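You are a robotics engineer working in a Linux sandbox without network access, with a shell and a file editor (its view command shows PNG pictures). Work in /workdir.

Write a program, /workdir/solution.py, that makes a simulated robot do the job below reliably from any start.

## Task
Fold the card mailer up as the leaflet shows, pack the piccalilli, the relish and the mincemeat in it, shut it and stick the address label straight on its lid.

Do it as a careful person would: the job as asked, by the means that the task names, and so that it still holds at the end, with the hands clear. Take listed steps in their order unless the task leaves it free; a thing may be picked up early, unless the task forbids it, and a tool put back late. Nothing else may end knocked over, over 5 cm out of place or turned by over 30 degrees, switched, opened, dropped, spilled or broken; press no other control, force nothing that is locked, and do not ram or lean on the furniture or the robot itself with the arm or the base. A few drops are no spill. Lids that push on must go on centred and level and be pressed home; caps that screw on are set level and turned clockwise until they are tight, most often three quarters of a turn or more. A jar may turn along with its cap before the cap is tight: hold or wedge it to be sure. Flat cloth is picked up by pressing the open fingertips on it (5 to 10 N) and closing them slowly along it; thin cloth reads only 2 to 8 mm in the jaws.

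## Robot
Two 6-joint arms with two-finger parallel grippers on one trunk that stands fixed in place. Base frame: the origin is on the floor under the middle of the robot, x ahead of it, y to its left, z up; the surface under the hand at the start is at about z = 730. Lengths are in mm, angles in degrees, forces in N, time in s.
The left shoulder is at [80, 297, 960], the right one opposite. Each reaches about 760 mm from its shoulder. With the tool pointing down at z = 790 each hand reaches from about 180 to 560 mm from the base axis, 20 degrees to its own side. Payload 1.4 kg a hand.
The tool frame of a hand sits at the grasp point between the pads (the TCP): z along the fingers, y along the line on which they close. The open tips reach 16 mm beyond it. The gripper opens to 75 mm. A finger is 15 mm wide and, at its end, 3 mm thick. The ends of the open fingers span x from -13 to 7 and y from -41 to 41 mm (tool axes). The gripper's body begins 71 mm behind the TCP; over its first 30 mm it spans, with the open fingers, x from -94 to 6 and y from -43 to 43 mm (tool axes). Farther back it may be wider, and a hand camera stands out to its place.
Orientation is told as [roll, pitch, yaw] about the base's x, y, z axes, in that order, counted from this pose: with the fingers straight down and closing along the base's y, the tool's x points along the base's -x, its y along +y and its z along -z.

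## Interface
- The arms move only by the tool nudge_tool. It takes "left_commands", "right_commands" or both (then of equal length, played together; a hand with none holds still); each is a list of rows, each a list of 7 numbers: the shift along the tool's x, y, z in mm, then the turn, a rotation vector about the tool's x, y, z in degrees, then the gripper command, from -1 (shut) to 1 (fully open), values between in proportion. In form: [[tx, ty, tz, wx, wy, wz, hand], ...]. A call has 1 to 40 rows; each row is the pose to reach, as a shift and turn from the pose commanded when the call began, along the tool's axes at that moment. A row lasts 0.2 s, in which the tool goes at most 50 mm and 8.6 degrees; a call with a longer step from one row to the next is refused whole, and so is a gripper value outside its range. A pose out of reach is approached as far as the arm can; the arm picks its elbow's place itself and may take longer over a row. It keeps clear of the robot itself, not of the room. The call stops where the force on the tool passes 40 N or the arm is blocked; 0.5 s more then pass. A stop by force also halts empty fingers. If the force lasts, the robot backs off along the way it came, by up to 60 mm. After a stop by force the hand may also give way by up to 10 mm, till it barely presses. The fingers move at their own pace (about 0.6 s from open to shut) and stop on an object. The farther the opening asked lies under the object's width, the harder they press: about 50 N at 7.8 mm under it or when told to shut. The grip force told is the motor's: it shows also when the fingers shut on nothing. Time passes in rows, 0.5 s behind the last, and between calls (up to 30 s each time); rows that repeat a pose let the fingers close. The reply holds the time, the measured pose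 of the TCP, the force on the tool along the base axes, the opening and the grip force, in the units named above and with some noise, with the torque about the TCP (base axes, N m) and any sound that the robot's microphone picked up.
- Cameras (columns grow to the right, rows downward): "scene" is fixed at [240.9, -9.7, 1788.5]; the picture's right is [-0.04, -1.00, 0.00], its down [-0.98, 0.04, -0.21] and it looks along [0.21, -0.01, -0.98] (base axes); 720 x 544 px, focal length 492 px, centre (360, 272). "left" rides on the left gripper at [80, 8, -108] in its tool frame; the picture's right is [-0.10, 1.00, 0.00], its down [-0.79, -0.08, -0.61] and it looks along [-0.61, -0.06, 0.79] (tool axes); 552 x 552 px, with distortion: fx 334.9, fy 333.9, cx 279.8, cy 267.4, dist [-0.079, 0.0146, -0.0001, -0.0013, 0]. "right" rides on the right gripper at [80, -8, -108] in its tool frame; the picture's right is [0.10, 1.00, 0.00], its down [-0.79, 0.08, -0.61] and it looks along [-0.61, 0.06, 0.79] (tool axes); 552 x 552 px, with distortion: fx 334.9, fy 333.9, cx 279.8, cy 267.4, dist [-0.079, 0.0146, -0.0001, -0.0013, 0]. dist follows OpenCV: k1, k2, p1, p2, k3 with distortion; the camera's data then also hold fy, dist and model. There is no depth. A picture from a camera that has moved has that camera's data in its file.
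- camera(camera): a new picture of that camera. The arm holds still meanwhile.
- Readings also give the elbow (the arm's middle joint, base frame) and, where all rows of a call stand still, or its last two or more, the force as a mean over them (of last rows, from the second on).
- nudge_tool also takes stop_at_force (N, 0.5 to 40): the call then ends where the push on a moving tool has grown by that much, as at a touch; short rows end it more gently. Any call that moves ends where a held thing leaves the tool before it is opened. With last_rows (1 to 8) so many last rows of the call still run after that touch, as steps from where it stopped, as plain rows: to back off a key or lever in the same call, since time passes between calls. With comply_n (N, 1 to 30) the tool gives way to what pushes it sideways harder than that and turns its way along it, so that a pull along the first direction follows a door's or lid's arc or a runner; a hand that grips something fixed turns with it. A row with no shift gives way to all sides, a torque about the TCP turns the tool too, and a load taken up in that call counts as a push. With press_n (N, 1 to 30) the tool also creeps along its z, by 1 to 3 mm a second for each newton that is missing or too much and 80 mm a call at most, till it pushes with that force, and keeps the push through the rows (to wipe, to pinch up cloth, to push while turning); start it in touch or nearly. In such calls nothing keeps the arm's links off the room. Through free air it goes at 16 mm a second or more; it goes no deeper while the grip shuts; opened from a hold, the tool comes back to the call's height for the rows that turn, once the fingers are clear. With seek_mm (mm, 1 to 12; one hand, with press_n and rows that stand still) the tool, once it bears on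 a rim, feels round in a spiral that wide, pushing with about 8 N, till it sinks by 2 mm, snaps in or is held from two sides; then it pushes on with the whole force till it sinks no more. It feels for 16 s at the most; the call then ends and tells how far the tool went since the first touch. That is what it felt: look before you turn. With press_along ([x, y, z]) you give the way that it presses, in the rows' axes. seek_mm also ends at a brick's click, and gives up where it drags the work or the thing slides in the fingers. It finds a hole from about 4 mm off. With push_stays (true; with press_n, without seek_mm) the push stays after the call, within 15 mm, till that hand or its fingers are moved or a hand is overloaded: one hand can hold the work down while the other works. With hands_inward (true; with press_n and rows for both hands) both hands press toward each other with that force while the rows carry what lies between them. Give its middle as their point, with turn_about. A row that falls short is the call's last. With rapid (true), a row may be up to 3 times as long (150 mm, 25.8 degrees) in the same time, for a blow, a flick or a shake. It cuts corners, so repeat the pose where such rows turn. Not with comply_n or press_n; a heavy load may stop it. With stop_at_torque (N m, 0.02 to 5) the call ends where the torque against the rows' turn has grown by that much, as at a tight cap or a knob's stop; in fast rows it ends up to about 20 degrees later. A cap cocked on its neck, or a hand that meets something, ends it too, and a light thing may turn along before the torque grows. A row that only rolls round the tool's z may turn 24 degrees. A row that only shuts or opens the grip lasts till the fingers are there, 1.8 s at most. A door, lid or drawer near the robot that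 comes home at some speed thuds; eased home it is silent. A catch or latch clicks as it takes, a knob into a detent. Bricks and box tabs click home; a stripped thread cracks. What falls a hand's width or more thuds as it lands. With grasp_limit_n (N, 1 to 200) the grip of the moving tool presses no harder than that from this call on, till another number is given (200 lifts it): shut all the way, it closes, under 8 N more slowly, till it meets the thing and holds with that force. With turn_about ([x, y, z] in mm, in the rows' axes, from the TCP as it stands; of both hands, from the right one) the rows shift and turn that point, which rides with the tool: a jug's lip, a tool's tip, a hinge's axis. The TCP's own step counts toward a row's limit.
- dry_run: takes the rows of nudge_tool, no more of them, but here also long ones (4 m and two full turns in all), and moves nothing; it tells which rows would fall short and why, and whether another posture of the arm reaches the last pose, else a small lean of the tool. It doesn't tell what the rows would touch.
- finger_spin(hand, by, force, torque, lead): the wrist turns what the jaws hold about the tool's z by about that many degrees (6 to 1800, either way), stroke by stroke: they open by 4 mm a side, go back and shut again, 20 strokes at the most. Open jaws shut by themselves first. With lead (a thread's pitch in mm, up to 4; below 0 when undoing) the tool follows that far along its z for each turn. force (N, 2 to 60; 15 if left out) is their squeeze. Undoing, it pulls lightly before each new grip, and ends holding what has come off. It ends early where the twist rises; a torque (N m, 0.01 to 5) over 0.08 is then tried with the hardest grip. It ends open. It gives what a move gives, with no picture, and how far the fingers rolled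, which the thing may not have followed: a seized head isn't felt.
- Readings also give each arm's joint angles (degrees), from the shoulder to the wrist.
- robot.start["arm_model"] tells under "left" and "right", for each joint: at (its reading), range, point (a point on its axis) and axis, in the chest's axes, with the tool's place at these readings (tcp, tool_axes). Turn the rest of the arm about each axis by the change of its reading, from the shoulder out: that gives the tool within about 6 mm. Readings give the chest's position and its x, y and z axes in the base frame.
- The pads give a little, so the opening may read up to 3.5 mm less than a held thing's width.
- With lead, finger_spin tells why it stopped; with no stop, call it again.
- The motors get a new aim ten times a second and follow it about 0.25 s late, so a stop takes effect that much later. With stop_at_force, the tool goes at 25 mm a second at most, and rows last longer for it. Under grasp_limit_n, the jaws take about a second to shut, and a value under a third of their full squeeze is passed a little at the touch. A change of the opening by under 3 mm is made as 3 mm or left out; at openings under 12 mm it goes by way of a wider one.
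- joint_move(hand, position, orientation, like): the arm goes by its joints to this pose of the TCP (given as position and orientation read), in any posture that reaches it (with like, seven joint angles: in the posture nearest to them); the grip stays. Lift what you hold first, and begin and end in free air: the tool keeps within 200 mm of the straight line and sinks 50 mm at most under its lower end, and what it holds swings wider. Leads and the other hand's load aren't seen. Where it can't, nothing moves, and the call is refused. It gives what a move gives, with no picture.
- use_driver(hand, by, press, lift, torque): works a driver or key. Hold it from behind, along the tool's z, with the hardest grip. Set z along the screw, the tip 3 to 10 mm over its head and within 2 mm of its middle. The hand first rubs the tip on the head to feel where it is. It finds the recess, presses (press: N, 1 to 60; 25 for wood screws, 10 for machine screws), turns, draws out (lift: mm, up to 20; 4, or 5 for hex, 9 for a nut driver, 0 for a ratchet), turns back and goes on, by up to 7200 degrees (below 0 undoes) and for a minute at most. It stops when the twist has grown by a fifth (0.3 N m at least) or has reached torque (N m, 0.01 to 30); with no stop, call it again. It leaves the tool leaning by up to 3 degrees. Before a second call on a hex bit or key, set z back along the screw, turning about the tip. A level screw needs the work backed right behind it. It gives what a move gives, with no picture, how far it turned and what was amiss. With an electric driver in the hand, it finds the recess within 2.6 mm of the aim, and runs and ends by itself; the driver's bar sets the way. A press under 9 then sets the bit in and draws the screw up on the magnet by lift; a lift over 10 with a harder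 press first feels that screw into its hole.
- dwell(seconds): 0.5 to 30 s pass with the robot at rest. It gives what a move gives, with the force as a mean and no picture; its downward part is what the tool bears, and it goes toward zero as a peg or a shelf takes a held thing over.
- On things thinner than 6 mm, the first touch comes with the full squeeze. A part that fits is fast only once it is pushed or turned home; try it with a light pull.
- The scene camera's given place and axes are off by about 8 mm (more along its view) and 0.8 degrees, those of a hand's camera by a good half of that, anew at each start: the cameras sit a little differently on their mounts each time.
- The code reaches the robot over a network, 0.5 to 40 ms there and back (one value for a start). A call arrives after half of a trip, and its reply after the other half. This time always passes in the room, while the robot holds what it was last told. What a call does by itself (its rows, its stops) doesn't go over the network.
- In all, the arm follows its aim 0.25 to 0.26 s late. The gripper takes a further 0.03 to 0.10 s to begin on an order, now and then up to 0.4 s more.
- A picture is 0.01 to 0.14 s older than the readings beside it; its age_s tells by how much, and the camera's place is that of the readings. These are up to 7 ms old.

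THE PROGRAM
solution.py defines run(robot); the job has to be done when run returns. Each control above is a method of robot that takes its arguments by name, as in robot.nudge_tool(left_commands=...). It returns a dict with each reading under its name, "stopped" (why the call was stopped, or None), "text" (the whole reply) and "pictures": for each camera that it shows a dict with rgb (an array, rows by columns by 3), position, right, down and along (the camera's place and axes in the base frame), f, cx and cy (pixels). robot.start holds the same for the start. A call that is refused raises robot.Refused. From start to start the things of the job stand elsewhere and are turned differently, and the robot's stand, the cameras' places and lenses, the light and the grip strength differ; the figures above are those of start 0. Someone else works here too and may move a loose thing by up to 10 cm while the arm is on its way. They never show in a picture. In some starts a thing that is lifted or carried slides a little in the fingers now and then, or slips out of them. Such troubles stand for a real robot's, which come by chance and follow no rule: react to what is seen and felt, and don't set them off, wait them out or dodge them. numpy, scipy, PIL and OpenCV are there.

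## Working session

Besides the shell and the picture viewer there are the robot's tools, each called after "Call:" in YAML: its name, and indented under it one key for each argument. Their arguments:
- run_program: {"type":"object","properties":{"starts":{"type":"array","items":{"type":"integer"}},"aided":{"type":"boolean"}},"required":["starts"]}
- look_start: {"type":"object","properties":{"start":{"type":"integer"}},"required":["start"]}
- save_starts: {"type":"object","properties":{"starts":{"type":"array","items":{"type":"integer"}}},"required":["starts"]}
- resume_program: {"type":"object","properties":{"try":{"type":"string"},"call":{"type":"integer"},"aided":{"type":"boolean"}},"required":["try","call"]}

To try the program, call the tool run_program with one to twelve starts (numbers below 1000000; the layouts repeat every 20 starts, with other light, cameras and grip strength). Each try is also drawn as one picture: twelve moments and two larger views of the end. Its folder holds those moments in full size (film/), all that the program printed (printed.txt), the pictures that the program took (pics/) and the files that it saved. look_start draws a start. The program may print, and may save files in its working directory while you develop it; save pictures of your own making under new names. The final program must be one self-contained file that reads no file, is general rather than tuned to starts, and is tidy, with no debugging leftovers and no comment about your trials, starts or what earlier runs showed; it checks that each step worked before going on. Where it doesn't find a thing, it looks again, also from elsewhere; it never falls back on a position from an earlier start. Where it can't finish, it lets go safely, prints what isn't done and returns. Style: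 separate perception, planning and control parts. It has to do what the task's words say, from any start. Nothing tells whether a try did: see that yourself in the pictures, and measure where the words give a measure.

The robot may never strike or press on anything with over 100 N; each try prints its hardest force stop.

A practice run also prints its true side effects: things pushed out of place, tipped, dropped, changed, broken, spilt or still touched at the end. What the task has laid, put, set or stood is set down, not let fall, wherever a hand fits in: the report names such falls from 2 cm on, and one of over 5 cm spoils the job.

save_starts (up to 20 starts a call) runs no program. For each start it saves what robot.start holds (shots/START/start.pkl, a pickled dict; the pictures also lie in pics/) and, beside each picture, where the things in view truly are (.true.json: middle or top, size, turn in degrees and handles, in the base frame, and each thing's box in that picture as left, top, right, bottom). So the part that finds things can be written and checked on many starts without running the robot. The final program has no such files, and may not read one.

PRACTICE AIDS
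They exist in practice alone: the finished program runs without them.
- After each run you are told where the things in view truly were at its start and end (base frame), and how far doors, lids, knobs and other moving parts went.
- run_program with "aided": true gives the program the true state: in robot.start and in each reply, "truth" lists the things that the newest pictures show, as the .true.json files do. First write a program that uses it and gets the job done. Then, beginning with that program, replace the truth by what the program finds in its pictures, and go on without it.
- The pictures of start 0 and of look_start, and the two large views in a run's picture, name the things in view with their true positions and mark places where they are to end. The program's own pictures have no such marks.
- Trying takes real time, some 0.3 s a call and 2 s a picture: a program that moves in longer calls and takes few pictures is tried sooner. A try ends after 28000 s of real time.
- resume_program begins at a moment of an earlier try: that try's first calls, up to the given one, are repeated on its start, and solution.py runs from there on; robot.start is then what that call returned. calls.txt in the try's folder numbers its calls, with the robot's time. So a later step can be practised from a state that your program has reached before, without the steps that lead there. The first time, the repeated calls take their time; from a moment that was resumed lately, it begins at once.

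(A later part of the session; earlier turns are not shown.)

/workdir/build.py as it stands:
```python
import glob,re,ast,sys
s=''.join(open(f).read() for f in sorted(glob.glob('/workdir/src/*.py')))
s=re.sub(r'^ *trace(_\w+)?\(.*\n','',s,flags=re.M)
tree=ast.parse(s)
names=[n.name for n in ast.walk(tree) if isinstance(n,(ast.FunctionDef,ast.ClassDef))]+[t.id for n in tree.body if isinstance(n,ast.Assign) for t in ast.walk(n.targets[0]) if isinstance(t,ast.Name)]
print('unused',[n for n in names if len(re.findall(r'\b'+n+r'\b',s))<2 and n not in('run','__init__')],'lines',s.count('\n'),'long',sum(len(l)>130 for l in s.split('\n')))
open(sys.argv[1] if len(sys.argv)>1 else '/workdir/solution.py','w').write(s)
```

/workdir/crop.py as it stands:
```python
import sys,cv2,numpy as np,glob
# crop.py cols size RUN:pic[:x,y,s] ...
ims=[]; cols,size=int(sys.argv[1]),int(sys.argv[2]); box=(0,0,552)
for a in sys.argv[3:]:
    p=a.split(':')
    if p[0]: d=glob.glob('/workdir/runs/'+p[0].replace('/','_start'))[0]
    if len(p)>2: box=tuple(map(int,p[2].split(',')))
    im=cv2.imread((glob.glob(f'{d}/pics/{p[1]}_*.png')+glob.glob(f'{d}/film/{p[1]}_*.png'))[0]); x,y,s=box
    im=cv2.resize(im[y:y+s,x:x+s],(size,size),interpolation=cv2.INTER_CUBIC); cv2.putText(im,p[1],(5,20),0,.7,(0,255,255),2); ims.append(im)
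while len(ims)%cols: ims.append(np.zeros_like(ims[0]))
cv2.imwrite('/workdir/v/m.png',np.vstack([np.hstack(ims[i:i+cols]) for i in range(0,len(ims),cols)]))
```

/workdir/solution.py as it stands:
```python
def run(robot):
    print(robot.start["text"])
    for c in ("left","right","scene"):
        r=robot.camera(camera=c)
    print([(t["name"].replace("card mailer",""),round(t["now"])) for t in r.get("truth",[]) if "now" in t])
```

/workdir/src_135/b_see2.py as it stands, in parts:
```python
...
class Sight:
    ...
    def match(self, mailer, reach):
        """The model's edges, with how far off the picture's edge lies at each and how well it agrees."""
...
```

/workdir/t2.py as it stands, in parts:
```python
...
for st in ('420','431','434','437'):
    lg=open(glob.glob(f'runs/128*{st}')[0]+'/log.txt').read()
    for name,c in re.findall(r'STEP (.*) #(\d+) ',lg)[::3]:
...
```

Call:
resume_program:
  try: "136_start470"
  call: 356
  aided: true

```text
start 470: the program ran to its end; ended at 848 s after 3 calls; force stops 1, the hardest at 42 N; side effects: parcel project is still touched; parcel front is still touched; parcel right inner is still touched; picture: runs/138_start470/film.png
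truly, at the start (base frame, mm): card mailer middle [391.0, -155.0, 740.0], turned -91.0 degrees; piccalilli middle [318.0, 29.0, 758.0], turned -95.0 degrees; card mailer inside top [395.0, -155.0, 742.0], turned -91.0 degrees; relish middle [359.0, 141.0, 758.0], turned 171.0 degrees; mincemeat middle [625.0, 185.0, 758.0], turned -104.0 degrees; address label middle [499.0, -492.0, 814.0], turned -91.0 degrees; card mailer right front ear middle [312.0, -263.0, 740.0], turned to -0.0 degrees (shut 90.0, open 0.0); card mailer front wall middle [313.0, -153.0, 740.0], turned to 0.0 degrees (shut 90.0, open 0.0); card mailer right outer wall middle [388.0, -272.0, 740.0], turned to 0.0 degrees (shut 90.0, open 0.0); card mailer right wall top middle [387.0, -302.0, 740.0], turned to -0.0 degrees (shut 90.0, open 0.0); card mailer right inner wall middle [387.0, -331.0, 740.0], turned to -0.0 degrees (shut 90.0, open 0.0); card mailer right back ear middle [465.0, -266.0, 740.0], turned to 0.0 degrees (shut 90.0, open 0.0); parcel project board middle [458.0, -156.0, 734.0], turned -91.0 degrees; card mailer back wall middle [469.0, -157.0, 740.0], turned to -0.0 degrees (shut 90.0, open 0.0); card mailer left front ear middle [316.0, -44.0, 740.0], turned to -0.0 degrees (shut 90.0, open 0.0); card mailer left inner wall middle [395.0, 21.0, 740.0], turned to -0.0 degrees (shut 90.0, open 0.0)
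truly, at the end (base frame, mm): card mailer middle [358.0, 37.0, 741.0], turned -85.0 degrees; relish middle [363.0, 324.0, 749.0], turned 171.0 degrees; mincemeat middle [625.0, 185.0, 758.0], turned -104.0 degrees; address label middle [499.0, -492.0, 814.0], turned -91.0 degrees; card mailer left front ear middle [321.0, 122.0, 765.0], turned to 89.2 degrees (shut 90.0, open 0.0); card mailer right inner wall middle [374.0, -133.0, 765.0], turned to 10.9 degrees (shut 90.0, open 0.0); card mailer front wall middle [307.0, 32.0, 767.0], turned to 91.7 degrees (shut 90.0, open 0.0); card mailer right wall top middle [372.0, -109.0, 748.0], turned to 19.1 degrees (shut 90.0, open 0.0); card mailer left outer wall middle [347.0, 154.0, 741.0], turned to 0.4 degrees (shut 90.0, open 0.0); card mailer left back ear middle [381.0, 127.0, 768.0], turned to 90.4 degrees (shut 90.0, open 0.0); card mailer right outer wall middle [369.0, -80.0, 744.0], turned to 6.4 degrees (shut 90.0, open 0.0); card mailer left wall top middle [344.0, 184.0, 741.0], turned to 0.2 degrees (shut 90.0, open 0.0); card mailer right front ear middle [338.0, -58.0, 765.0], turned to 77.1 degrees (shut 90.0, open 0.0); parcel project board middle [458.0, -157.0, 734.0], turned -91.0 degrees; card mailer back wall middle [412.0, 42.0, 767.0], turned to 84.4 degrees (shut 90.0, open 0.0); card mailer right back ear middle [398.0, -46.0, 768.0], turned to 92.0 degrees (shut 90.0, open 0.0)
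truly, parts that move: card mailer right front ear turns from 90 (shut) to 0 (open) degrees: -0 at the start, -0.4 to 164.8 on the way, 77.1 at the end; card mailer front wall turns from 90 (shut) to 0 (open) degrees: 0 at the start, 0 to 134.3 on the way, 91.7 at the end; card mailer right outer wall turns from 90 (shut) to 0 (open) degrees: 0 at the start, 0 to 6.5 on the way, 6.4 at the end; card mailer right wall top turns from 90 (shut) to 0 (open) degrees: -0 at the start, -0 to 19.3 on the way, 19.1 at the end; card mailer right inner wall turns from 90 (shut) to 0 (open) degrees: -0 at the start, -0 to 11 on the way, 10.9 at the end; card mailer right back ear turns from 90 (shut) to 0 (open) degrees: 0 at the start, -33.4 to 159.4 on the way, 92 at the end; card mailer back wall turns from 90 (shut) to 0 (open) degrees: -0 at the start, -0 to 150.3 on the way, 84.4 at the end; card mailer left front ear turns from 90 (shut) to 0 (open) degrees: -0 at the start, -0.4 to 158.8 on the way, 89.2 at the end
time: 847.7
left_position: [300.9, 85.0, 775.0]
left_orientation: [-5.0, -34.8, -83.5]
left_ft_force: [-0.7, 1.4, 2.3]
left_moment: [0.08, -0.2, 0.06]
left_width: 2.5
left_grip_force: 26.7
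left_joint angles: [32.0, 21.2, 0.0, 135.0, 4.6, 60.0, -47.9]
left_elbow: [157.9, 239.1, 1206.0]
right_position: [346.0, -168.3, 762.5]
right_orientation: [47.2, 0.3, -10.7]
right_ft_force: [-1.4, 0.0, 1.0]
right_moment: [0.03, -0.07, -0.03]
right_width: 27.7
right_grip_force: 0.0
right_joint angles: [0.7, 36.5, 0.0, 130.2, 1.5, 43.9, 16.6]
right_elbow: [237.0, -298.1, 1172.1]
right joints allow a turn about the tool's z of: [100.0, -140.0]
chest position: [0.2, 0.1, 960.0]
chest axes: [[1.0, 0.0, 0.0001], [0.0, 1.0, 0.0], [-0.0001, 0.0, 1.0]]
stops so far: 1, the hardest at 42 N
stopped in row 2 (left hand): the force on the tool passed its limit at 42 N (the readings are from after the stop); the commanded pose is now the measured one
[(' left front ear', 89), (' right inner wall', 11), (' front wall', 92), (' right wall top', 19), (' left outer wall', 0), (' left back ear', 90), (' right outer wall', 6), (' left wall top', 0), (' right front ear', 77), (' back wall', 84), (' right back ear', 92)]
```

```bash
cd /workdir; grep -n "ROLL_\|^def \|^class " src/d_plan.py | head -100
```

```text
15:def hand_blocks(tool, width):
23:def finger_points(width):
32:def hand_points(width):
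36:def platform_gap(tool, width=75.0):
43:def off_platform(tool, width, gap):
47:def box_distance(points, low, high):
54:def room_wanted(z):
59:def hand_gaps(tools, width, cloud):
75:def ball_gaps(balls, points, radii=0.0):
83:def spread(tools, width):
87:def arms_margin(arm, tools, width, other):
97:class Room:
120:def margins(arm, tools, width, room, other=None):
133:def nearness(margin):
137:def strain(arm, tools, width, room, push=0 * Z, care=0.0):
149:def drawn_back(tool, by):
153:def postures(spins, leans, headings):
159:def lean_of(turns):
163:def fingertip(width, finger, depth=0.0):
173:def tip_first(finger, into, beyond=0 * Z, most=0.0):
184:def touching(turns, touch):
194:class Stroke:
235:def pressing(mailer, name, xs, ys, force):
243:def by_walls(mailer, side, walls, force):
253:def holding_poses(arm, holds, room, count=14):
265:def plan_route(arm, goal, width, room, other, load=0.0):
318:def bearing(arm, point):
322:def park_pose(arm):
326:def viewpoint(aim, distance, toward, slope):
335:def watch_pose(arm, mailer, vantage=0):
343:def view_from_above(arm, aim, distance, room, headings):
351:def work_place(board, mailer):
360:def packing_place(board, y=0.0):
364:def clear_of_jars(place, jars, side):
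375:def astray(place, wanted, slack=1.0):
380:def in_the_way(points, places):
386:def beyond_edge(board, points):
390:def over_edge(board, points):
395:def free_spot(arm, jar, board, places, things):
410:def survey_poses(arm, blank):
441:def face_touch(mailer, name, flat, force=0.0, gap=0.0, **finger):
447:def gripping(normal, along, leans, tilts=(0,)):
453:def pad_toward(finger, direction, within):
461:def edge_pinch(arm, place, y, roll, x, z):
467:def edge_pinches(arms, place, force):
478:def front_wall_stroke(mailer, y, finger, top):
498:def tipped(mailer, angle):
503:def edge_touch(mailer, point, normal, finger, depth, force):
510:def lid_touch(mailer, finger, depth, force=2.0, short=(0, 0)):
516:def opening_stroke(mailer, finger):
523:def is_tucked(mailer):
529:def back_wall_stroke(mailer, finger, angles):
534:def lid_push(mailer, spot, top):
545:def lid_back(mailer, angle):
556:def bearing_low(touch, name, foot, most):
579:def ear_stroke(mailer, side, end):
598:def rolled(mailer, side, outer, roll):
602:def roll_of(mailer, side):
606:def heeled(mailer, side, angle):
613:def side_touches(mailer, side, x, steps):
629:ROLL_FLAT_SIDE = ((184, 6, 52, 0, 0, 0, 30, 0), (128, 10, 52, 0, 0, 0, 40, 30), (136, 17, 52, 28, 0, 0, 60, 30),
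632:ROLL_BENT_SIDE = ((146, 34, 52, 75, 0, 0, 52, 107), (128, 36, 52, 75, 0, 0, 52, 107), (110, 35, 52, 75, 2, 0, 70, 107),
639:def roll_steps(mailer, side):
642:    return (ROLL_BENT_SIDE if roll_of(mailer, side) > 50 else ROLL_FLAT_SIDE) + CLOSE_SIDE
645:def wall_top_touch(mailer, side):
658:def jar_slot(name, contents):
665:def jar_grasps(arm, jar, leans, width, room, above):
674:def jar_transfer(arm, jar, goal, room):
688:def jars_in(mailer, loose):
694:def well_packed(name, jar):
704:class Twist:
721:def wing_plough(mailer, side):
731:def by_rim(mailer, side, force):
744:def shutting_stroke(mailer, y, finger, limp):
777:def label_presses(mailer, *spots):
```

```bash
cd /workdir; python build.py >/dev/null; for f in $(grep -l "passed its limit" runs/1[0-3]*/log.txt runs/09*/log.txt); do awk -v f=$f '/^STEP/{s=$0} /passed its limit/{print f, "|", substr(s,6,30), "|", substr(prev,1,60), "|", substr($0,4,110)} {prev=$0}' $f; done | sed 's/the force on the tool passed its limit//; s/runs\///; s/\/log.txt//; s/nudge_tool stopped//' | cut -c1-210 | tail -32; f=$(ls runs/*start364/log.txt | tail -1); echo $f; awk '/^STEP shut/{p=1} /^STEP stick/{p=0} p' $f | cut -c1-170 | head -40
```

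```text
102_start307 | pack the piccalilli #345 t=825 |   set t=868 l 20,-1,43 m 2,-1,17 F 4,-2,-13 w41 rbe=89 rin=9 | call 368  in row 1 (left hand):  at 40 N (the readings
102_start318 | shut the lid #530 t=1175 real= |    s t=1200 r -46,-23,80 m -5,-2,8 F 13,6,-12 w36 bw=85 fw=9 | call 542  in row 3 (right hand):  at 43 N (the reading
108_start321 |  | at 581 408,-460,814 -90.0 0 [814.0, 815.0] w 43.7 m 0,-1,0 - | call 582  in row 1 (right hand):  at 40 N (the reading
109_start330 | pack the mincemeat #464 t=1046 |   gripped t=1064 l 252,189,24 m -2,2,1 F 1,-1,-2 w41  | call 483  in row 4 (left hand):  at 45 N (the readings
109_start330 | pack the mincemeat #464 t=1046 |    call 483  in row 4 (left hand): the for | call 487 nudge_tool stopped in row 4 (left hand):  at 47 N (the readings
109_start330 | pack the mincemeat #464 t=1046 |    call 487  in row 4 (left hand): the for | call 491 nudge_tool stopped in row 5 (left hand):  at 106 N (the reading
109_start334 | pack the relish #408 t=910 rea |   set t=949 l -5,-47,82 m -2,-1,56 F 4,-2,-23 w41 M313,-136, | call 430  in row 1 (left hand):  at 55 N (the readings
133_start364 | shut the lid #612 t=1408 real= |    s t=1448 r -28,-21,79 m 17,0,21 F 4,6,-14 w44 lid=44 tf=1 | call 635  in row 6 (right hand):  at 40 N (the reading
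094_start304 | raise the front edge #107 t=24 |   pinched t=264 r -37,35,1 m 0,0,1 F 0,0,-27 w66 M340,-75,74 | call 115  in row 16 (right hand):  at 40 N (the readin
094_start310 | shut the lid #568 t=1232 real= |    s t=1260 r -44,-21,78 m 1,-1,20 F 23,14,-27 w36 bw=84 fw= | call 583  in row 3 (right hand):  at 42 N (the reading
097_start307 | fold the right ears #154 t=386 |    s t=437 r 53,-123,32 m 18,-52,9 F 5,22,-24 w43 M362,22,74 | call 169  in row 3 (right hand):  at 50 N (the reading
097_start307 | fold the right ears #154 t=386 |    call 169  in row 3 (right hand): the fo | call 173 nudge_tool stopped in row 4 (right hand):  at 48 N (the reading
097_start307 | fold the right ears #185 t=465 |    s t=511 r 58,-79,11 m 17,-14,-8 F -4,9,1 w44 M368,45,740  | call 202 dwell stopped (left hand):  at 40 N (the readings are from afte
runs/133_start364/log.txt
STEP shut the lid #612 t=1408 real=1942 cpu=100
   plan l 27 |89/20/-91 |90/30/82 84/41/102
  hold t=1428 l -25,91,53 m 0,0,0 F 0,-1,-18 w0 lfe=90
   s t=1434 r 82,-21,166 m 1,-1,-3 F 0,0,1 w36 lid=-21 tf=52
   s t=1435 r 47,-19,174 m 1,2,1 F -1,-1,1 w36 bw=91 lid=-8
   s t=1437 r 15,-22,166 m -1,-3,1 F 0,0,0 w36 lid=5 tf=59
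   s t=1438 r -12,-23,150 m -4,-1,0 F 1,0,-1 w36 lid=18 tf=70
   s t=1440 r -15,-24,138 m 6,-1,4 F 1,0,-3 w36 lid=20 tf=87
   s t=1441 r -25,-24,122 m 2,0,3 F 2,1,-4 w36 lid=29 tf=96
   s t=1442 r -32,-24,108 m -1,0,1 F 3,1,-5 w36 lid=37 tf=103
   s t=1443 r -39,-24,95 m -5,1,-2 F 3,1,-4 w36 lid=46 tf=106
   s t=1444 r -37,-23,87 m 0,0,0 F 3,0,-3 w36 tf=114
   s t=1446 r -25,-23,87 m 15,0,10 F 1,1,-4 w44 lid=36 tf=115
   s t=1447 r -27,-22,83 m 15,1,16 F 1,2,-6 w44 lid=40
   s t=1448 r -28,-21,79 m 17,0,21 F 4,6,-14 w44 lid=44 tf=114
   call 635 nudge_tool stopped in row 6 (right hand): the force on the tool passed its limit at 40 N (the readings are from after the stop); the commanded pose is now the
   call 636 joint_move stopped (right hand): the held thing left the tool; the commanded pose is now the measured one
   down t=1454 r -14,-20,71 m -5,0,-6 F -3,-1,-4 w34 M383,40,740 fw=89 lid=79 rlw=93 tf=106
   down t=1456 r -14,-21,64 m -3,-1,-7 F -3,-3,-1 w34 M382,40,740 fw=87 lid=85 tf=94
   down t=1457 r -9,-27,56 m 4,-7,-8 F -2,-1,-3 w37 y-93 fw=88 lid=91 tf=88
   down t=1458 r -10,-27,54 m 10,-7,-3 F -1,1,-6 w37 fw=89 lid=92
  set t=1467 r -11,-26,55 m 9,-6,-2 F -1,1,-14 w37 
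 VANTAGE 2
 SEE #651 M382,40,740 y-93 t0 bw=91 fw=89 lfe=89 lin=89 llw=94 low=90 lwt=91 lid=91 rbe=89 rfe=89 rin=96 rlw=93 row=90 rwt=83 | err -1,1,0 tf~91 rwt~90 rin~90
```

```bash
cd /workdir; sed -n '1,148p' src/d_plan.py; sed -n '351,378p;598,650p;728,776p' src/d_plan.py
```

```text
# ======================================================================
# Planning
# ======================================================================

PLATFORM = Block(np.eye(4), (-200, 162), (-425, 425), (796, 856))
WRIST = vec(-44, 0, -150)
FINGER_SECTIONS = np.array([(16, -8, 7, 3.2), (4, -11, 7, 4), (-8, -16, 7, 6.5), (-20, -22, 7, 10), (-32, -32, 6, 14),
                            (-44, -48, 5, 19), (-56, -72, 4, 25), (-70, -86, 2, 28)], float)
BODY = np.array([[(-94, -43, -101), (6, 43, -71)], [(-74, -30, -196), (-14, 30, -101)],
                 [(70, -21, -134), (105, 21, -101)], [(0, -9, -124), (72, 9, -110)]], np.float32)


def hand_blocks(tool, width):
    blocks = [Block(tool, *box.T) for box in BODY]
    for side in (-1, 1):
        for (z0, *_), (z1, x0, x1, thick) in zip(FINGER_SECTIONS[[0, 2, 4]], FINGER_SECTIONS[[1, 3, 6]]):
            blocks.append(Block(tool, (x0, x1), (side * width / 2, side * (width / 2 + thick)), (z0, z1 - 12)))
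    return blocks


def finger_points(width):
    return np.array([(x, side * (width / 2 + y), z) for z, x0, x1, thick in FINGER_SECTIONS
                     for x in (x0, x1) for y in (0, thick) for side in (-1, 1)])


BODY_POINTS = np.vstack([block.edges(24) for block in hand_blocks(np.eye(4), 0)[:4]])


@lru_cache(None)
def hand_points(width):
    return np.vstack([finger_points(width), BODY_POINTS])


def platform_gap(tool, width=75.0):
    """How far the hand stays from the platform that carries the arms."""
    points = apply(tool, hand_points(width))
    gaps = PLATFORM.distance(points)
    return np.where(gaps > 0, gaps, points[:, 0] - PLATFORM.frame[0, 3] - PLATFORM.half[0]).min()


def off_platform(tool, width, gap):
    return shifted(tool, max(gap - platform_gap(tool, width), 0) * X)


def box_distance(points, low, high):
    total = 0
    for p, a, b in zip(points, low, high):
        total = total + np.square(np.maximum(np.maximum(a - p, p - b), 0))
    return np.sqrt(total)


def room_wanted(z):
    """The clearance that a part of the hand should keep: none at the fingertips."""
    return np.clip(0.14 * (6 - z), 0, 12)


def hand_gaps(tools, width, cloud):
    """For each tool pose, by how much the fingers, and the hand's body, clear these points."""
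    turns, places = tools[:, :3, :3].astype(np.float32), tools[:, :3, 3].astype(np.float32)
    near = cloud[np.linalg.norm(cloud - places.mean(0), axis=1) < 235 + np.ptp(places, axis=0).max()]
    if not len(near):
        return np.full((2, len(tools)), 99.0)
    x, y, z = np.moveaxis((near.astype(np.float32) - places[:, None]) @ turns, -1, 0)
    y = np.abs(y)
    depth, low_x, _, thick = FINGER_SECTIONS[::-1].T
    outside = np.stack([np.maximum(np.interp(z, depth, low_x) - x, x - 7) * 0.9,
                        np.maximum(width / 2 - y, y - width / 2 - np.interp(z, depth, thick)),
                        np.maximum(z - 16, -71 - z)])
    gap = np.linalg.norm(np.maximum(outside, 0), axis=0) + np.minimum(outside.max(0), 0)
    return (gap - room_wanted(z)).min(1), np.min([box_distance((x, y, z), *ends).min(1) for ends in BODY], 0)


def ball_gaps(balls, points, radii=0.0):
    """For each set of an arm's balls, by how much it clears these points or balls."""
    squares = (np.sum(balls ** 2, -1)[..., None] + np.sum(points ** 2, -1)[..., None, :]
               - 2 * balls @ np.swapaxes(points, -1, -2))
    apart = np.sqrt(np.abs(squares))
    return (apart - Kinematics.RADII[:, None] - radii).min((1, 2))


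def spread(tools, width):
    return hand_points(width) @ tools[:, :3, :3].transpose(0, 2, 1) + tools[:, None, :3, 3]


def arms_margin(arm, tools, width, other):
    """For each tool pose, by how much the arm clears the other arm."""
    balls, points, found = arm.kin.forearm(tools), spread(tools, width), []
    for theirs, hand in zip(other.arm.kin.forearm(other.tools), spread(other.tools, other.width)):
        tips, body = hand_gaps(tools, width, hand)
        found += [tips - 6, body - 15, ball_gaps(balls, hand) - 21, ball_gaps(theirs[None], points) - 21,
                  ball_gaps(balls, theirs, Kinematics.RADII) - 22]
    return np.min(found, 0)


class Room:
    """What a hand has to keep clear of: the mailer in one or more shapes, and points on other things."""

    def __init__(self, mailers, things, without=()):
        cloud = np.vstack([mailer.cloud(without) for mailer in mailers] + [things])
        self.cloud = cloud[np.unique(np.round(cloud / 6), axis=0, return_index=True)[1]]
        self.sheets = list({(name, frame.round(1).tobytes()): (PANELS[name], inverse(frame))
                            for mailer in mailers for name, frame in mailer.frames.items() if name not in without}.values())

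    def pierced(self, tools, width):
        """For each tool pose, whether a finger's shank goes through the card."""
        lines = np.array([[(x0, side * (width / 2 + 2), 6), (x1, side * (width / 2 + 6), -70)]
                          for side in (-1, 1) for x0, x1 in ((4, 2), (-7, -50))])
        found = np.zeros((len(tools), len(lines)), bool)
        for panel, back in self.sheets:
            local = back @ tools
            a, b = np.einsum("nij,lkj->knli", local[:, :3, :3], lines) + local[:, None, :3, 3] + Z * THICK / 2
            through = a[..., 2] * b[..., 2] < 0
            a, b = a[through], b[through]
            found[through] |= panel.covers(a + (b - a) * a[:, 2:] / (a - b)[:, 2:])
        return found.any(1)


def margins(arm, tools, width, room, other=None):
    """For each tool pose, by how much the fingers, and the rest of the arm, clear all things."""
    depths, points, balls = hand_points(width)[:, 2], spread(tools, width), arm.kin.forearm(tools)
    above = points[..., 2] - BOARD_Z - room_wanted(depths)
    fingers, body = hand_gaps(tools, width, room.cloud)
    fingers = np.minimum(fingers, above[:, depths > -60].min(1)) - 8 * room.pierced(tools, width)
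    rest = [body - 12, above[:, depths <= -60].min(1), PLATFORM.distance(points).min(1) - 8,
            (PLATFORM.distance(balls) - Kinematics.RADII).min(1) - 14, ball_gaps(balls, room.cloud[::5]) - 16]
    if other is not None:
        rest.append(arms_margin(arm, tools, width, other))
    return np.array([fingers, np.min(rest, 0)])


def nearness(margin):
    return np.where(margin < -8, np.inf, 0.1 * np.maximum(10 - margin, 0) ** 2)


def strain(arm, tools, width, room, push=0 * Z, care=0.0):
    """What speaks against each tool pose: nearness to things and to the joints' limits."""
    slack = arm.cal.slack(arm.kin.solve(tools))
    cost = np.where(slack < 1.5, np.inf, 0.05 * np.maximum(20 - slack, 0) ** 2 + 15 * np.maximum(4 - slack, 0))
    able = np.flatnonzero(np.isfinite(cost))
    for part in np.array_split(able, len(able) // 100 + 1) if len(able) else ():
        fingers, rest = margins(arm, tools[part], width, room)
        rest = np.minimum(rest, PLATFORM.distance(spread(arm.straining(tools[part], push)[1], width)).min(1) - 12)
        cost[part] += 1.5 * np.maximum(care - fingers, 0) ** 2 + nearness(rest)
    return cost


def work_place(board, mailer):
    """Where the blank should lie for the next fold: as near to what suits the arms as the board allows."""
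    x, half = board.frame[0, 3], board.half[0]
    front = 130 if mailer.angles["front wall"] < 60 else 58
    back = 222 if mailer.angles["back wall"] < 25 else 164
    x = np.clip(355, x - half + front, x + half - back)
    return flat_pose(x, -5 - 1.6 * max(x - 390, 0), 0, CARD_Z)


def packing_place(board, y=0.0):
    return flat_pose(max(370, board.frame[0, 3] - board.half[0] + 58), y, 0, CARD_Z)


def clear_of_jars(place, jars, side):
    """This place of the mailer, moved away from the jars that would hinder a hand at one side of it."""
    spots = [apply(inverse(place), jar[:3, 3]) for jar in jars]
    nearest = min([side * y for x, y, _ in spots if abs(x + 20) < 130 and side * y > 0], default=999)
    return shifted(place, -side * np.clip(320 - nearest, 0, 120) * Y)


NEAREST_X = 327.0
SHUTTING_PLACE = flat_pose(385, 45, 0, CARD_Z)


def astray(place, wanted, slack=1.0):
    x, y, *_, yaw = untwist(inverse(wanted) @ place) / slack
    return not (-8 < x < 14 and abs(y) < 20 and abs(yaw) < 5)

def rolled(mailer, side, outer, roll):
    return mailer.bent(side_angles(side, outer, roll))


def roll_of(mailer, side):
    return mailer.angles[side + " wall top"] + mailer.angles[side + " inner wall"]


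def heeled(mailer, side, angle):
    """The mailer with one side raised, resting on the end of the other side's flap or on that side's wall."""
    s = SIDES[side]
    far = 92 if mailer.angles[other_side(side) + " outer wall"] > 45 else 202
    return mailer.moved(mailer.place @ about(vec(0, -s * far, -THICK), s * X, angle))


def side_touches(mailer, side, x, steps):
    """Touches of the outer finger at a side flap. A step gives the fingertip's place (out, up), the hand's lean and
    opening, its force (inward, downward), and the angles that the flap then has."""
    s = SIDES[side]
    inward = mailer.direction("base", -s * Y)

    def leaning(angle):
        def cost(turns):
            off = np.degrees(np.arcsin(-s * turns[:, 2, 1])) - angle
            return np.where((s * turns[:, :, 1] @ inward < 0) & (np.abs(off) < 3), 0.1 * off ** 2, np.inf)
        return cost

    return [Touch(mailer.point("base", x, s * out, up), 0 * Z, rolled(mailer, side, outer, roll), push * inward - press * Z,
                  width, s, 0.0, leaning(lean)) for out, up, lean, width, push, press, outer, roll in steps]


ROLL_FLAT_SIDE = ((184, 6, 52, 0, 0, 0, 30, 0), (128, 10, 52, 0, 0, 0, 40, 30), (136, 17, 52, 28, 0, 0, 60, 30),
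                  (142, 30, 52, 54, 0, 0, 78, 20), (138, 38, 52, 72, 0, 0, 88, 20), (118, 33, 52, 72, 1.2, 0.9, 90, 40),
                  (103, 23, 52, 71, 1.1, 1.6, 90, 62), (97, 14, 40, 62, 0, 2, 90, 92), (96, 10, 27, 53, 0, 2.5, 90, 116))
ROLL_BENT_SIDE = ((146, 34, 52, 75, 0, 0, 52, 107), (128, 36, 52, 75, 0, 0, 52, 107), (110, 35, 52, 75, 2, 0, 70, 107),
                  (95, 34, 48, 75, 4, 0, 90, 107), (95, 32, 34, 60, 4, 0, 90, 107), (95, 28, 24, 46, 3, 1, 90, 110),
                  (95, 17, 20, 44, 1, 2, 90, 122))
ASTRIDE_SIDE = ((101, 30, 0, 28, 0, 0, 90, 180), (101, 8, 0, 28, 0, 0, 90, 180))
CLOSE_SIDE = ((95, 7, 15, 40, 0, 3, 90, 140), (95, 5, 3, 26, 0, 3, 90, 160), (94, 6, 0, 10.2, 0, 3, 90, 180))


def roll_steps(mailer, side):
    if is_locked(mailer, side):
        return ASTRIDE_SIDE + CLOSE_SIDE[-1:]
    return (ROLL_BENT_SIDE if roll_of(mailer, side) > 50 else ROLL_FLAT_SIDE) + CLOSE_SIDE


def wall_top_touch(mailer, side):
    """The fingertips, a little apart, press the rolled wall down so that its tab clicks into the floor."""
    across = mailer.direction("base", Y)
    return Touch(mailer.point("base", -14, SIDES[side] * 85.5, 55), -Z, rolled(mailer, side, 90, 180), -12 * Z, 5.0,
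                 liking=lambda turns: np.where(np.abs(turns[:, :, 2] @ across) < 0.1, 0.0, np.inf))

    return touches, gripping(normal, inward, -s * np.arange(0, 51, 5))


def by_rim(mailer, side, force):
    """Ways of pressing on the outer edge of a side wall's top, clear of the lid."""
    turns = gripping(mailer.direction("base", X), -Z, range(-20, 21, 10), range(-40, 41, 10))
    tools = np.concatenate([touching(turns, Touch(mailer.point("base", x, SIDES[side] * 90.5, 53), 0 * Z, None))
                            for x in (-25, 0, 20)])
    return Holds(tools, 0.004 * lean_of(tools[:, :3, :3]) ** 2 + 100 * tools[:, 2, 0] ** 2, force, 0.0)


CURLING = ((-8, 53, 5, 233), (5, 61, 12, 234), (16, 75, 20, 235), (23, 88, 24, 237), (28, 99, 28, 239), (33, 107, 32, 240),
           (39, 111, 36, 240), (45, 113, 36, 240), (51, 114, 36, 240), (58, 113, 36, 239), (65, 111, 36, 237))
SHUTTING = ((72, 103, 28, 170), (78, 99, 17, 170), (84, 95, 4, 170), (90, 90, -14, 176))


def shutting_stroke(mailer, y, finger, limp):
    """With the tuck flap's crease between the fingers, one finger brings the lid over and curls the flap in behind the
    front wall; then the hand rolls, and the other finger pushes the lid down. A step gives the angles of the lid and
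    the flap, the hand's lean, and where the finger bears: at first nearer to the crease, if that is limp."""
    def step(name, finger, lid, tuck, lean, x):
        liking = pad_toward(finger * (-1 if name == "lid" else 1), mailer.direction("base", turn(-Y, lean) @ X), 5)
        return face_touch(mailer.bent({"lid": lid, "tuck flap": tuck}), name, (x, y), 6, width=36.0, finger=finger, liking=liking)

    def bending(touch):
        bent, creases = touch.mailer, ("lid", "tuck flap")
        levers = [np.cross(bent.direction(name, PANELS[name].axis), touch.point - bent.point(name, *PANELS[name].hinge))
                  for name in creases]
        moments = np.minimum(vec(1.8, 2.6) * [bent.angles[name] - mailer.angles[name] for name in creases], (180, 140))
        return touch._replace(push=np.linalg.pinv(levers) @ moments)

    def curling(lid, tuck, lean, x):
        nearer = limp * np.interp(lid, (16, 33), (18, 0))
        return bending(step("tuck flap", finger, lid, max(tuck, rest + 5 * limp), lean, x - nearer))

    rest = mailer.angles["tuck flap"]
    touches = [curling(*values) for values in ((mailer.angles["lid"], rest, 0, 231), *CURLING) if not is_tucked(mailer)]
    touches += [step("lid", -finger, *values) for values in SHUTTING]
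    touches.insert(0, touches[0]._replace(point=touches[0].point - 12 * touches[0].into))
    return touches, gripping(mailer.direction("base", X), -Z, range(-40, 41, 10), range(-40, 41, 4))


LABEL_HEADING = 45
LABEL_GRASP = pose(tool_axes(LABEL_HEADING - 90, 64, LABEL_HEADING), (-19, 0, 0)) @ pose(None, -fingertip(0, 0))
LABEL_IN_HAND = inverse(LABEL_GRASP) @ about(vec(-19, 0, 0), heading(LABEL_HEADING + 90), 27)
LABEL_SPOT = vec(0, -20, 53)
LABEL_SLIDE = flat_pose(4, 3, 1.8, 0)
```

```bash
cd /workdir; cat > t.py <<'E'
import glob,re,numpy as np
fs=[f for f in sorted(glob.glob('runs/1[0-3]*/log.txt')) if int(f[5:8])>=102]
rows=[];sh=[]
for f in fs:
    for blk in open(f).read().split('STEP ')[1:]:
        L=[(m[1],m[2],np.array(eval(m[3])),np.array(eval(m[4])),int(m[5]),m[6]) for m in re.finditer(r'^ +(\w+) t=\d+ (\w) (\S+) m (\S+) F \S+ w(\d+)(.*)',blk,re.M)]
        if re.match(r'fold the (left|right) wall',blk):
            i=[k for k,l in enumerate(L) if l[0]=='roll']
            if i:
                c=L[i[0]-1]; s=1 if L[i[0]][1]=='l' else -1
                rows.append((f[5:17],L[i[0]][1],len(i),[-s*c[3][1]]+[s*L[k][3][1] for k in i[:7]],[L[k][3][2] for k in i[:7]]))
        if blk.startswith('shut'):
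            S=[l for l in L if l[0]=='s']
            if S: sh.append((f[5:17],max(l[4] for l in S),max(l[3][0] for l in S),max(l[3][2] for l in S)))
A=np.array([r[3] for r in rows if r[2]==9]); print(len(A)); print(np.percentile(A,[0,50,90,97,100],axis=0).round())
for r in rows:
    if r[2]==9 and (r[3][0]>6 or max(r[3][1:4])>9): print(r[0],r[1],[int(v) for v in r[3]])
print(' '.join(f'{a[:3]}/{a[9:]}:{b},{c},{d}' for a,b,c,d in sh))
E
python t.py; f=runs/133_start364/log.txt; awk '/^STEP fold the right wall/{p=1} /squeeze/{p=0} p' $f | cut -c1-130 | head -18; sed -n '194,233p;265,316p' src/d_plan.py; grep -n "inner wall\|tuck flap" src/a_geom.py | cut -c1-200
```

```text
122
[[-3.  3.  3.  2. -1. -1. -2. -5.]
 [ 3.  5.  6.  5.  2.  2.  1. -2.]
 [ 5.  6.  8.  6.  4.  4.  2.  0.]
 [ 9.  6.  8.  7.  4.  4.  2.  1.]
 [22. 10.  9.  8.  6.  8. 13. 14.]]
102_start317 r [10, 5, 6, 5, 5, 4, 2, -3]
102_start319 r [9, 4, 7, 5, 2, 2, 0, -3]
102_start319 l [22, 10, 7, 5, 1, 8, 13, 14]
109_start340 r [9, 5, 5, 3, 1, 2, 0, -1]
115_start360 r [8, 5, 6, 4, 2, 2, 1, -3]
133_start459 l [17, 5, 6, 4, 0, 4, 9, 11]
102/305:36,5,5 102/305:36,7,9 102/306:36,8,5 102/307:36,4,3 102/311:37,7,7 102/311:36,3,5 102/312:36,8,11 102/315:37,8,10 102/315:37,3,3 102/315:36,2,5 102/315:36,7,7 102/317:37,3,4 102/317:36,1,2 102/318:36,2,8 102/318:36,21,21 102/318:36,8,8 102/319:36,4,4 102/320:36,3,5 102/321:36,5,4 103/315:37,11,11 105/315:37,6,10 107/305:36,9,7 109/316:36,9,7 109/321:37,10,7 109/322:36,8,6 109/323:36,6,6 109/324:36,8,6 109/328:37,9,7 109/329:36,9,7 109/333:36,9,7 109/334:37,8,7 109/340:36,7,4 112/345:36,9,7 112/346:36,10,7 112/347:36,10,9 112/347:36,5,6 112/347:36,6,11 112/347:36,5,4 112/350:36,8,9 112/351:36,7,6 112/352:36,9,7 112/354:36,10,9 112/355:36,8,9 112/356:36,8,7 112/357:36,10,5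 112/358:37,25,23 112/358:36,4,10 112/358:36,5,11 112/358:36,6,15 112/359:36,7,5 114/358:36,6,5 114/358:36,6,8 115/360:36,10,7 115/361:36,9,6 115/362:36,7,6 115/363:36,9,7 115/364:36,13,9 115/364:36,4,7 115/364:36,6,9 115/364:36,5,5 115/367:36,7,7 115/368:36,11,8 115/369:36,11,8 115/373:37,7,5 115/378:36,14,10 116/340:36,10,6 116/364:36,7,5 123/411:36,10,8 123/417:36,8,6 128/420:36,7,6 128/429:37,10,7 128/431:36,12,8 128/434:36,9,7 128/435:36,11,7 128/436:36,6,6 128/437:36,9,8 128/438:36,12,7 133/364:44,17,21 133/435:36,10,8 133/459:36,7,6
STEP fold the right wall #332 t=845 real=998 cpu=68
   plan l 138 |-90/32/-90 |-5/53/77 0/20/0 |-40/22/0
  took t=856 l -47,48,21 m 4,0,2 F 0,-1,-2 w2 M362,-7,741 y-87 bw=85 fw=89 lid=7
  carry t=857 l -48,45,21 m 3,-3,2 F 0,0,-1 w2 M359,-6,741 y-90 fw=90
  carry t=859 l -51,55,16 m 1,6,-4 F 0,-1,0 w2 M356,5,759 t9 fw=85 low=4
  carry t=868 l -48,51,21 m 3,3,2 F 0,-2,-7 w3 M361,2,741 y-88 t0 fw=88 rin=14 row=20 rwt=25
   roll t=869 r -19,-137,8 m 0,-4,-9 F 0,0,3 w28 M361,2,740 y-89 fw=89 rfe=85 row=49 rwt=9
   roll t=870 r -14,-144,25 m 5,-5,-5 F 0,0,2 w54 rfe=88 row=71 rwt=10
   roll t=872 r -18,-139,35 m 1,-4,-3 F 0,1,1 w72 rfe=89 rin=4 row=80 rwt=13
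   roll t=873 r -21,-116,32 m -2,-1,-1 F 0,1,-1 w72 rfe=90 rin=6 row=90 rwt=18
   roll t=874 r -22,-101,22 m -3,-2,-1 F 1,2,-2 w72 rin=13 rwt=38
   roll t=876 r -26,-94,14 m -7,0,0 F 1,1,-4 w62 fw=90 rin=12 rwt=81
   roll t=877 r -21,-89,11 m -3,4,1 F 1,-1,-3 w53 rin=20 rwt=96
   roll t=878 r -20,-89,7 m -1,3,0 F 0,0,-3 w40 bw=86 rbe=89 rin=45 row=88 rwt=98
   roll t=880 r -16,-88,9 m 3,4,4 F 1,0,-5 w26 fw=89 rbe=90 rfe=89 rin=62 row=89
class Stroke:
    """The ways in which a hand can go through a row of touches, turning by so much at most from one to the next."""

    def __init__(self, arm, touches, turns, things, upright=0.002, turning=35):
        self.arm, self.touches, self.turning = arm, touches, turning
        self.options = []
        for touch in touches:
            cost = upright * lean_of(turns) ** 2 + (touch.liking(turns) if touch.liking else 0)
            tools, cost = touching(turns, touch)[np.isfinite(cost)], cost[np.isfinite(cost)]
            room = Room([touch.mailer, *touch.other_shapes], things)
            cost = cost + strain(arm, tools, touch.width, room, touch.push)
            if touch is touches[0]:
                cost = cost + 0.3 * strain(arm, drawn_back(tools, 40), touch.width, room)
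            best = np.argsort(cost)[:min(160, np.isfinite(cost).sum())]
            if not len(best):
                raise Trouble(f"the {arm.hand} hand has no room at {np.round(touch.point)}")
            self.options.append((tools[best], cost[best]))

    def best(self, other=None):
        """The best tool pose for each touch, beside the other arm, and their cost."""
        total, came_from, before = None, [], None
        for touch, (tools, cost) in zip(self.touches, self.options):
            if other is not None:
                cost = cost + nearness(np.minimum(*(arms_margin(self.arm, poses, touch.width, other)
                                                    for poses in self.arm.straining(tools, touch.push))))
            if before is not None:
                trace = np.einsum("aij,bij->ab", before[:, :3, :3], tools[:, :3, :3])
                between = np.degrees(np.arccos(np.clip((trace - 1) / 2, -1, 1)))
                ways = total[:, None] + np.where(between <= self.turning, 0.004 * between ** 2, np.inf)
                came_from.append(ways.argmin(0))
                cost = cost + ways.min(0)
            total, before = cost, tools
        chosen = [int(total.argmin())]
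        for step in came_from[::-1]:
            chosen.append(step[chosen[-1]])
        return [tools[i] for (tools, _), i in zip(self.options, chosen[::-1])], total.min() / math.sqrt(len(chosen))


Holds = namedtuple("Holds", "tools prices force width")

def plan_route(arm, goal, width, room, other, load=0.0):
    """Poses that lead through free air to the goal: the shortest way through a web of poses around its two ends."""
    start, pace = arm.wanted, vec(2, 2, 1.5, 1, 1, 0.7)
    ends = np.array([start, goal])

    def gaps(path):
        fingers, rest = margins(arm, path, width, room, other)
        if load:
            places = path[:, :3, 3]
            nearest = np.minimum(np.linalg.norm(places[:, None] - room.cloud, axis=2).min(1), places[:, 2] - BOARD_Z + 8)
            fingers = np.minimum(fingers, nearest - load)
        return np.array([fingers, rest])

    at_ends = gaps(ends)
    rng = np.random.default_rng(0)
    web = [start, goal, park_pose(arm)]
    web += [shifted(end @ pose(None, -back * Z), up * Z) for end in ends for back in (0, 25, 60) for up in (1, 30, 80)]
    for _ in range(260):
        aside = vec(rng.uniform(-110, 40), arm.side * rng.uniform(-30, 170), rng.uniform(0, 220)) * rng.uniform(0.1, 1)
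        between = blend(start, goal, np.clip(rng.uniform(-0.6, 1.6), 0, 1))
        web.append(shifted(between @ twist(np.r_[0, 0, -rng.uniform(0, 50), rng.normal(0, 8, 3)]), aside))
    angles = arm.kin.solve(np.array(web))
    angles = np.vstack([angles[:2], angles[2:][arm.cal.slack(angles[2:]) > 3]])

    def sampled(a, b, step):
        return arm.kin.forward(np.linspace(a, b, int(np.abs((b - a) * pace).max() / step) + 2)[1:])

    def clear(path, wanted):
        far = np.linalg.norm(path[:, None, :3, 3] - ends[:, :3, 3], axis=2)
        least = np.minimum((at_ends[:, None] - 2 + min(0.01 * wanted[0], 0.14) * far).min(2), wanted[:, None])
        return np.all(gaps(path) >= least, 0)

    for wanted in (vec(28, 20), vec(14, 6), vec(6, 0), vec(2, -5)):
        nodes = angles[clear(arm.kin.forward(angles), wanted)]
        lengths = np.linalg.norm((nodes[:, None] - nodes) * pace, axis=2) + 3
        checked = np.zeros(lengths.shape, bool)
        for tried in range(260):
            totals, before = dijkstra(lengths ** (1 + tried / 150), indices=1, return_predecessors=True)
            if not np.isfinite(totals[0]):
                break
            path, i = [], 0
            while i != 1:
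                j = before[i]
                if not (checked[i, j] or all(clear(sampled(nodes[i], nodes[j], step), wanted).all() for step in (14, 2))):
                    lengths[i, j] = lengths[j, i] = 0
                    break
                checked[i, j] = True
                path, i = path + list(sampled(nodes[i], nodes[j], 5)), j
            else:
                return path
    raise Trouble(f"the {arm.hand} hand finds no free way to {np.round(goal[:3, 3])}")

270:        "tuck flap": Panel("lid", 202, X, mirrored([(202, 74.7), (227.9, 74.7), (235.8, 73.2), (243.1, 68.4),
278:        panels[side + " inner wall"] = Panel(side + " wall top", 150.6, s * Y, inner * (1, s))
```

```bash
cd /workdir; for f in runs/133_start459/log.txt runs/102_start319/log.txt; do awk '/^STEP fold the left wall/{p=1} /squeeze/{p=0} p' $f | cut -c1-120 | head -10; grep -c "STEP fold the left wall" $f; done;  awk '/^STEP fold the right wall/{p=1} /squeeze/{p=0} p' runs/109_start340/log.txt | cut -c1-120 | head -8; python crop.py 4 300 136/470:438 :439 :493 :494 >/dev/null
```

```text
STEP fold the left wall #408 t=965 real=1218 cpu=75
   plan r 20 |0/8/0 |0/52/-90 0/10/0 |60/0/0
  took t=975 r -27,-87,19 m 1,0,0 F 0,0,0 w9 bw=88 fw=88 lid=-21 rin=98
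  carry t=976 r -27,-87,21 m 1,1,2 F 0,0,-1 w9 M370,0,742 y-90
  carry t=978 r -28,-88,19 m 0,-1,0 F 0,0,0 w9 M370,-2,753 t8
  carry t=988 r -27,-105,19 m 1,-17,0 F -1,2,-5 w9 M370,-18,740 t0 lin=21 low=12 lwt=23 rbe=90 rfe=90 rin=96 rwt=85
   roll t=989 l -24,124,11 m -2,5,-6 F 0,-1,1 w28 M370,-17,741 lin=11 low=56 lwt=11 rin=95
   roll t=990 l -20,131,25 m 2,6,-5 F 0,-1,2 w54 M367,-3,741 low=84 rin=97 rwt=83
   roll t=992 l -19,125,34 m 3,4,-4 F 0,0,2 w72 lin=13 low=88 lwt=14 rin=98
   roll t=993 l -24,101,33 m -2,0,0 F 0,-1,0 w72 lin=21 low=90 lwt=23
1
STEP fold the left wall #391 t=921 real=1122 cpu=73
   plan r 32 |0/8/0 |0/52/-90 0/20/0 |60/0/0
  took t=932 r -25,-89,19 m 3,-2,0 F 0,0,0 w9 M352,4,741 y-88 bw=88 fw=88 lid=-22 rfe=89 rin=94
  carry t=933 r -28,-87,21 m 0,0,2 F 0,0,-1 w9 M370,-1,742 y-90 t1
  carry t=935 r -28,-88,19 m 0,-1,0 F 0,0,0 w9 M370,-3,753 y-89 t8
  carry t=944 r -27,-110,20 m 1,-22,1 F -1,3,-6 w9 M372,-22,741 y-90 t0 lin=22 low=8 lwt=24 rbe=90 rfe=90 rin=91 rwt=90
   roll t=945 l -24,123,7 m -1,10,-10 F 0,-3,1 w28 fw=87 lfe=84 lin=10 low=50 lwt=10
   roll t=946 l -21,127,25 m 2,7,-5 F 0,-2,1 w54 M369,-3,741 y-89 lfe=89 low=87 rin=94 rwt=87
   roll t=948 l -20,120,33 m 3,5,-5 F 0,-1,1 w72 fw=88 lfe=90 lin=12 low=90 lwt=14
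   roll t=949 l -22,96,34 m 1,1,1 F 0,-2,-1 w72 lin=22 lwt=25
1
STEP fold the right wall #244 t=640 real=747 cpu=49
   plan l 61 |-90/40/-90 |-2/52/84 0/25/0 |-60/12/0
  took t=651 l -47,45,21 m 4,-3,2 F 0,0,0 w2 M354,-3,741 bw=88 fw=89 lid=7
  carry t=652 l -50,46,21 m 2,-2,2 F 0,0,0 w2 M356,-5,741 bw=87 fw=90
  carry t=654 l -51,52,16 m 0,3,-3 F 0,0,1 w2 M355,3,759 y-89 t9 fw=85 low=4
  carry t=662 l -50,57,21 m 1,9,2 F 1,-5,-12 w2 M357,8,740 y-88 t0 fw=91 rin=9 row=29 rwt=10
   roll t=664 r -26,-129,8 m -5,-5,-9 F 0,0,2 w28 rin=3 row=52 rwt=3
   roll t=665 r -23,-135,24 m -2,-5,-6 F 0,0,2 w54 M357,7,740 row=76 rwt=2
```

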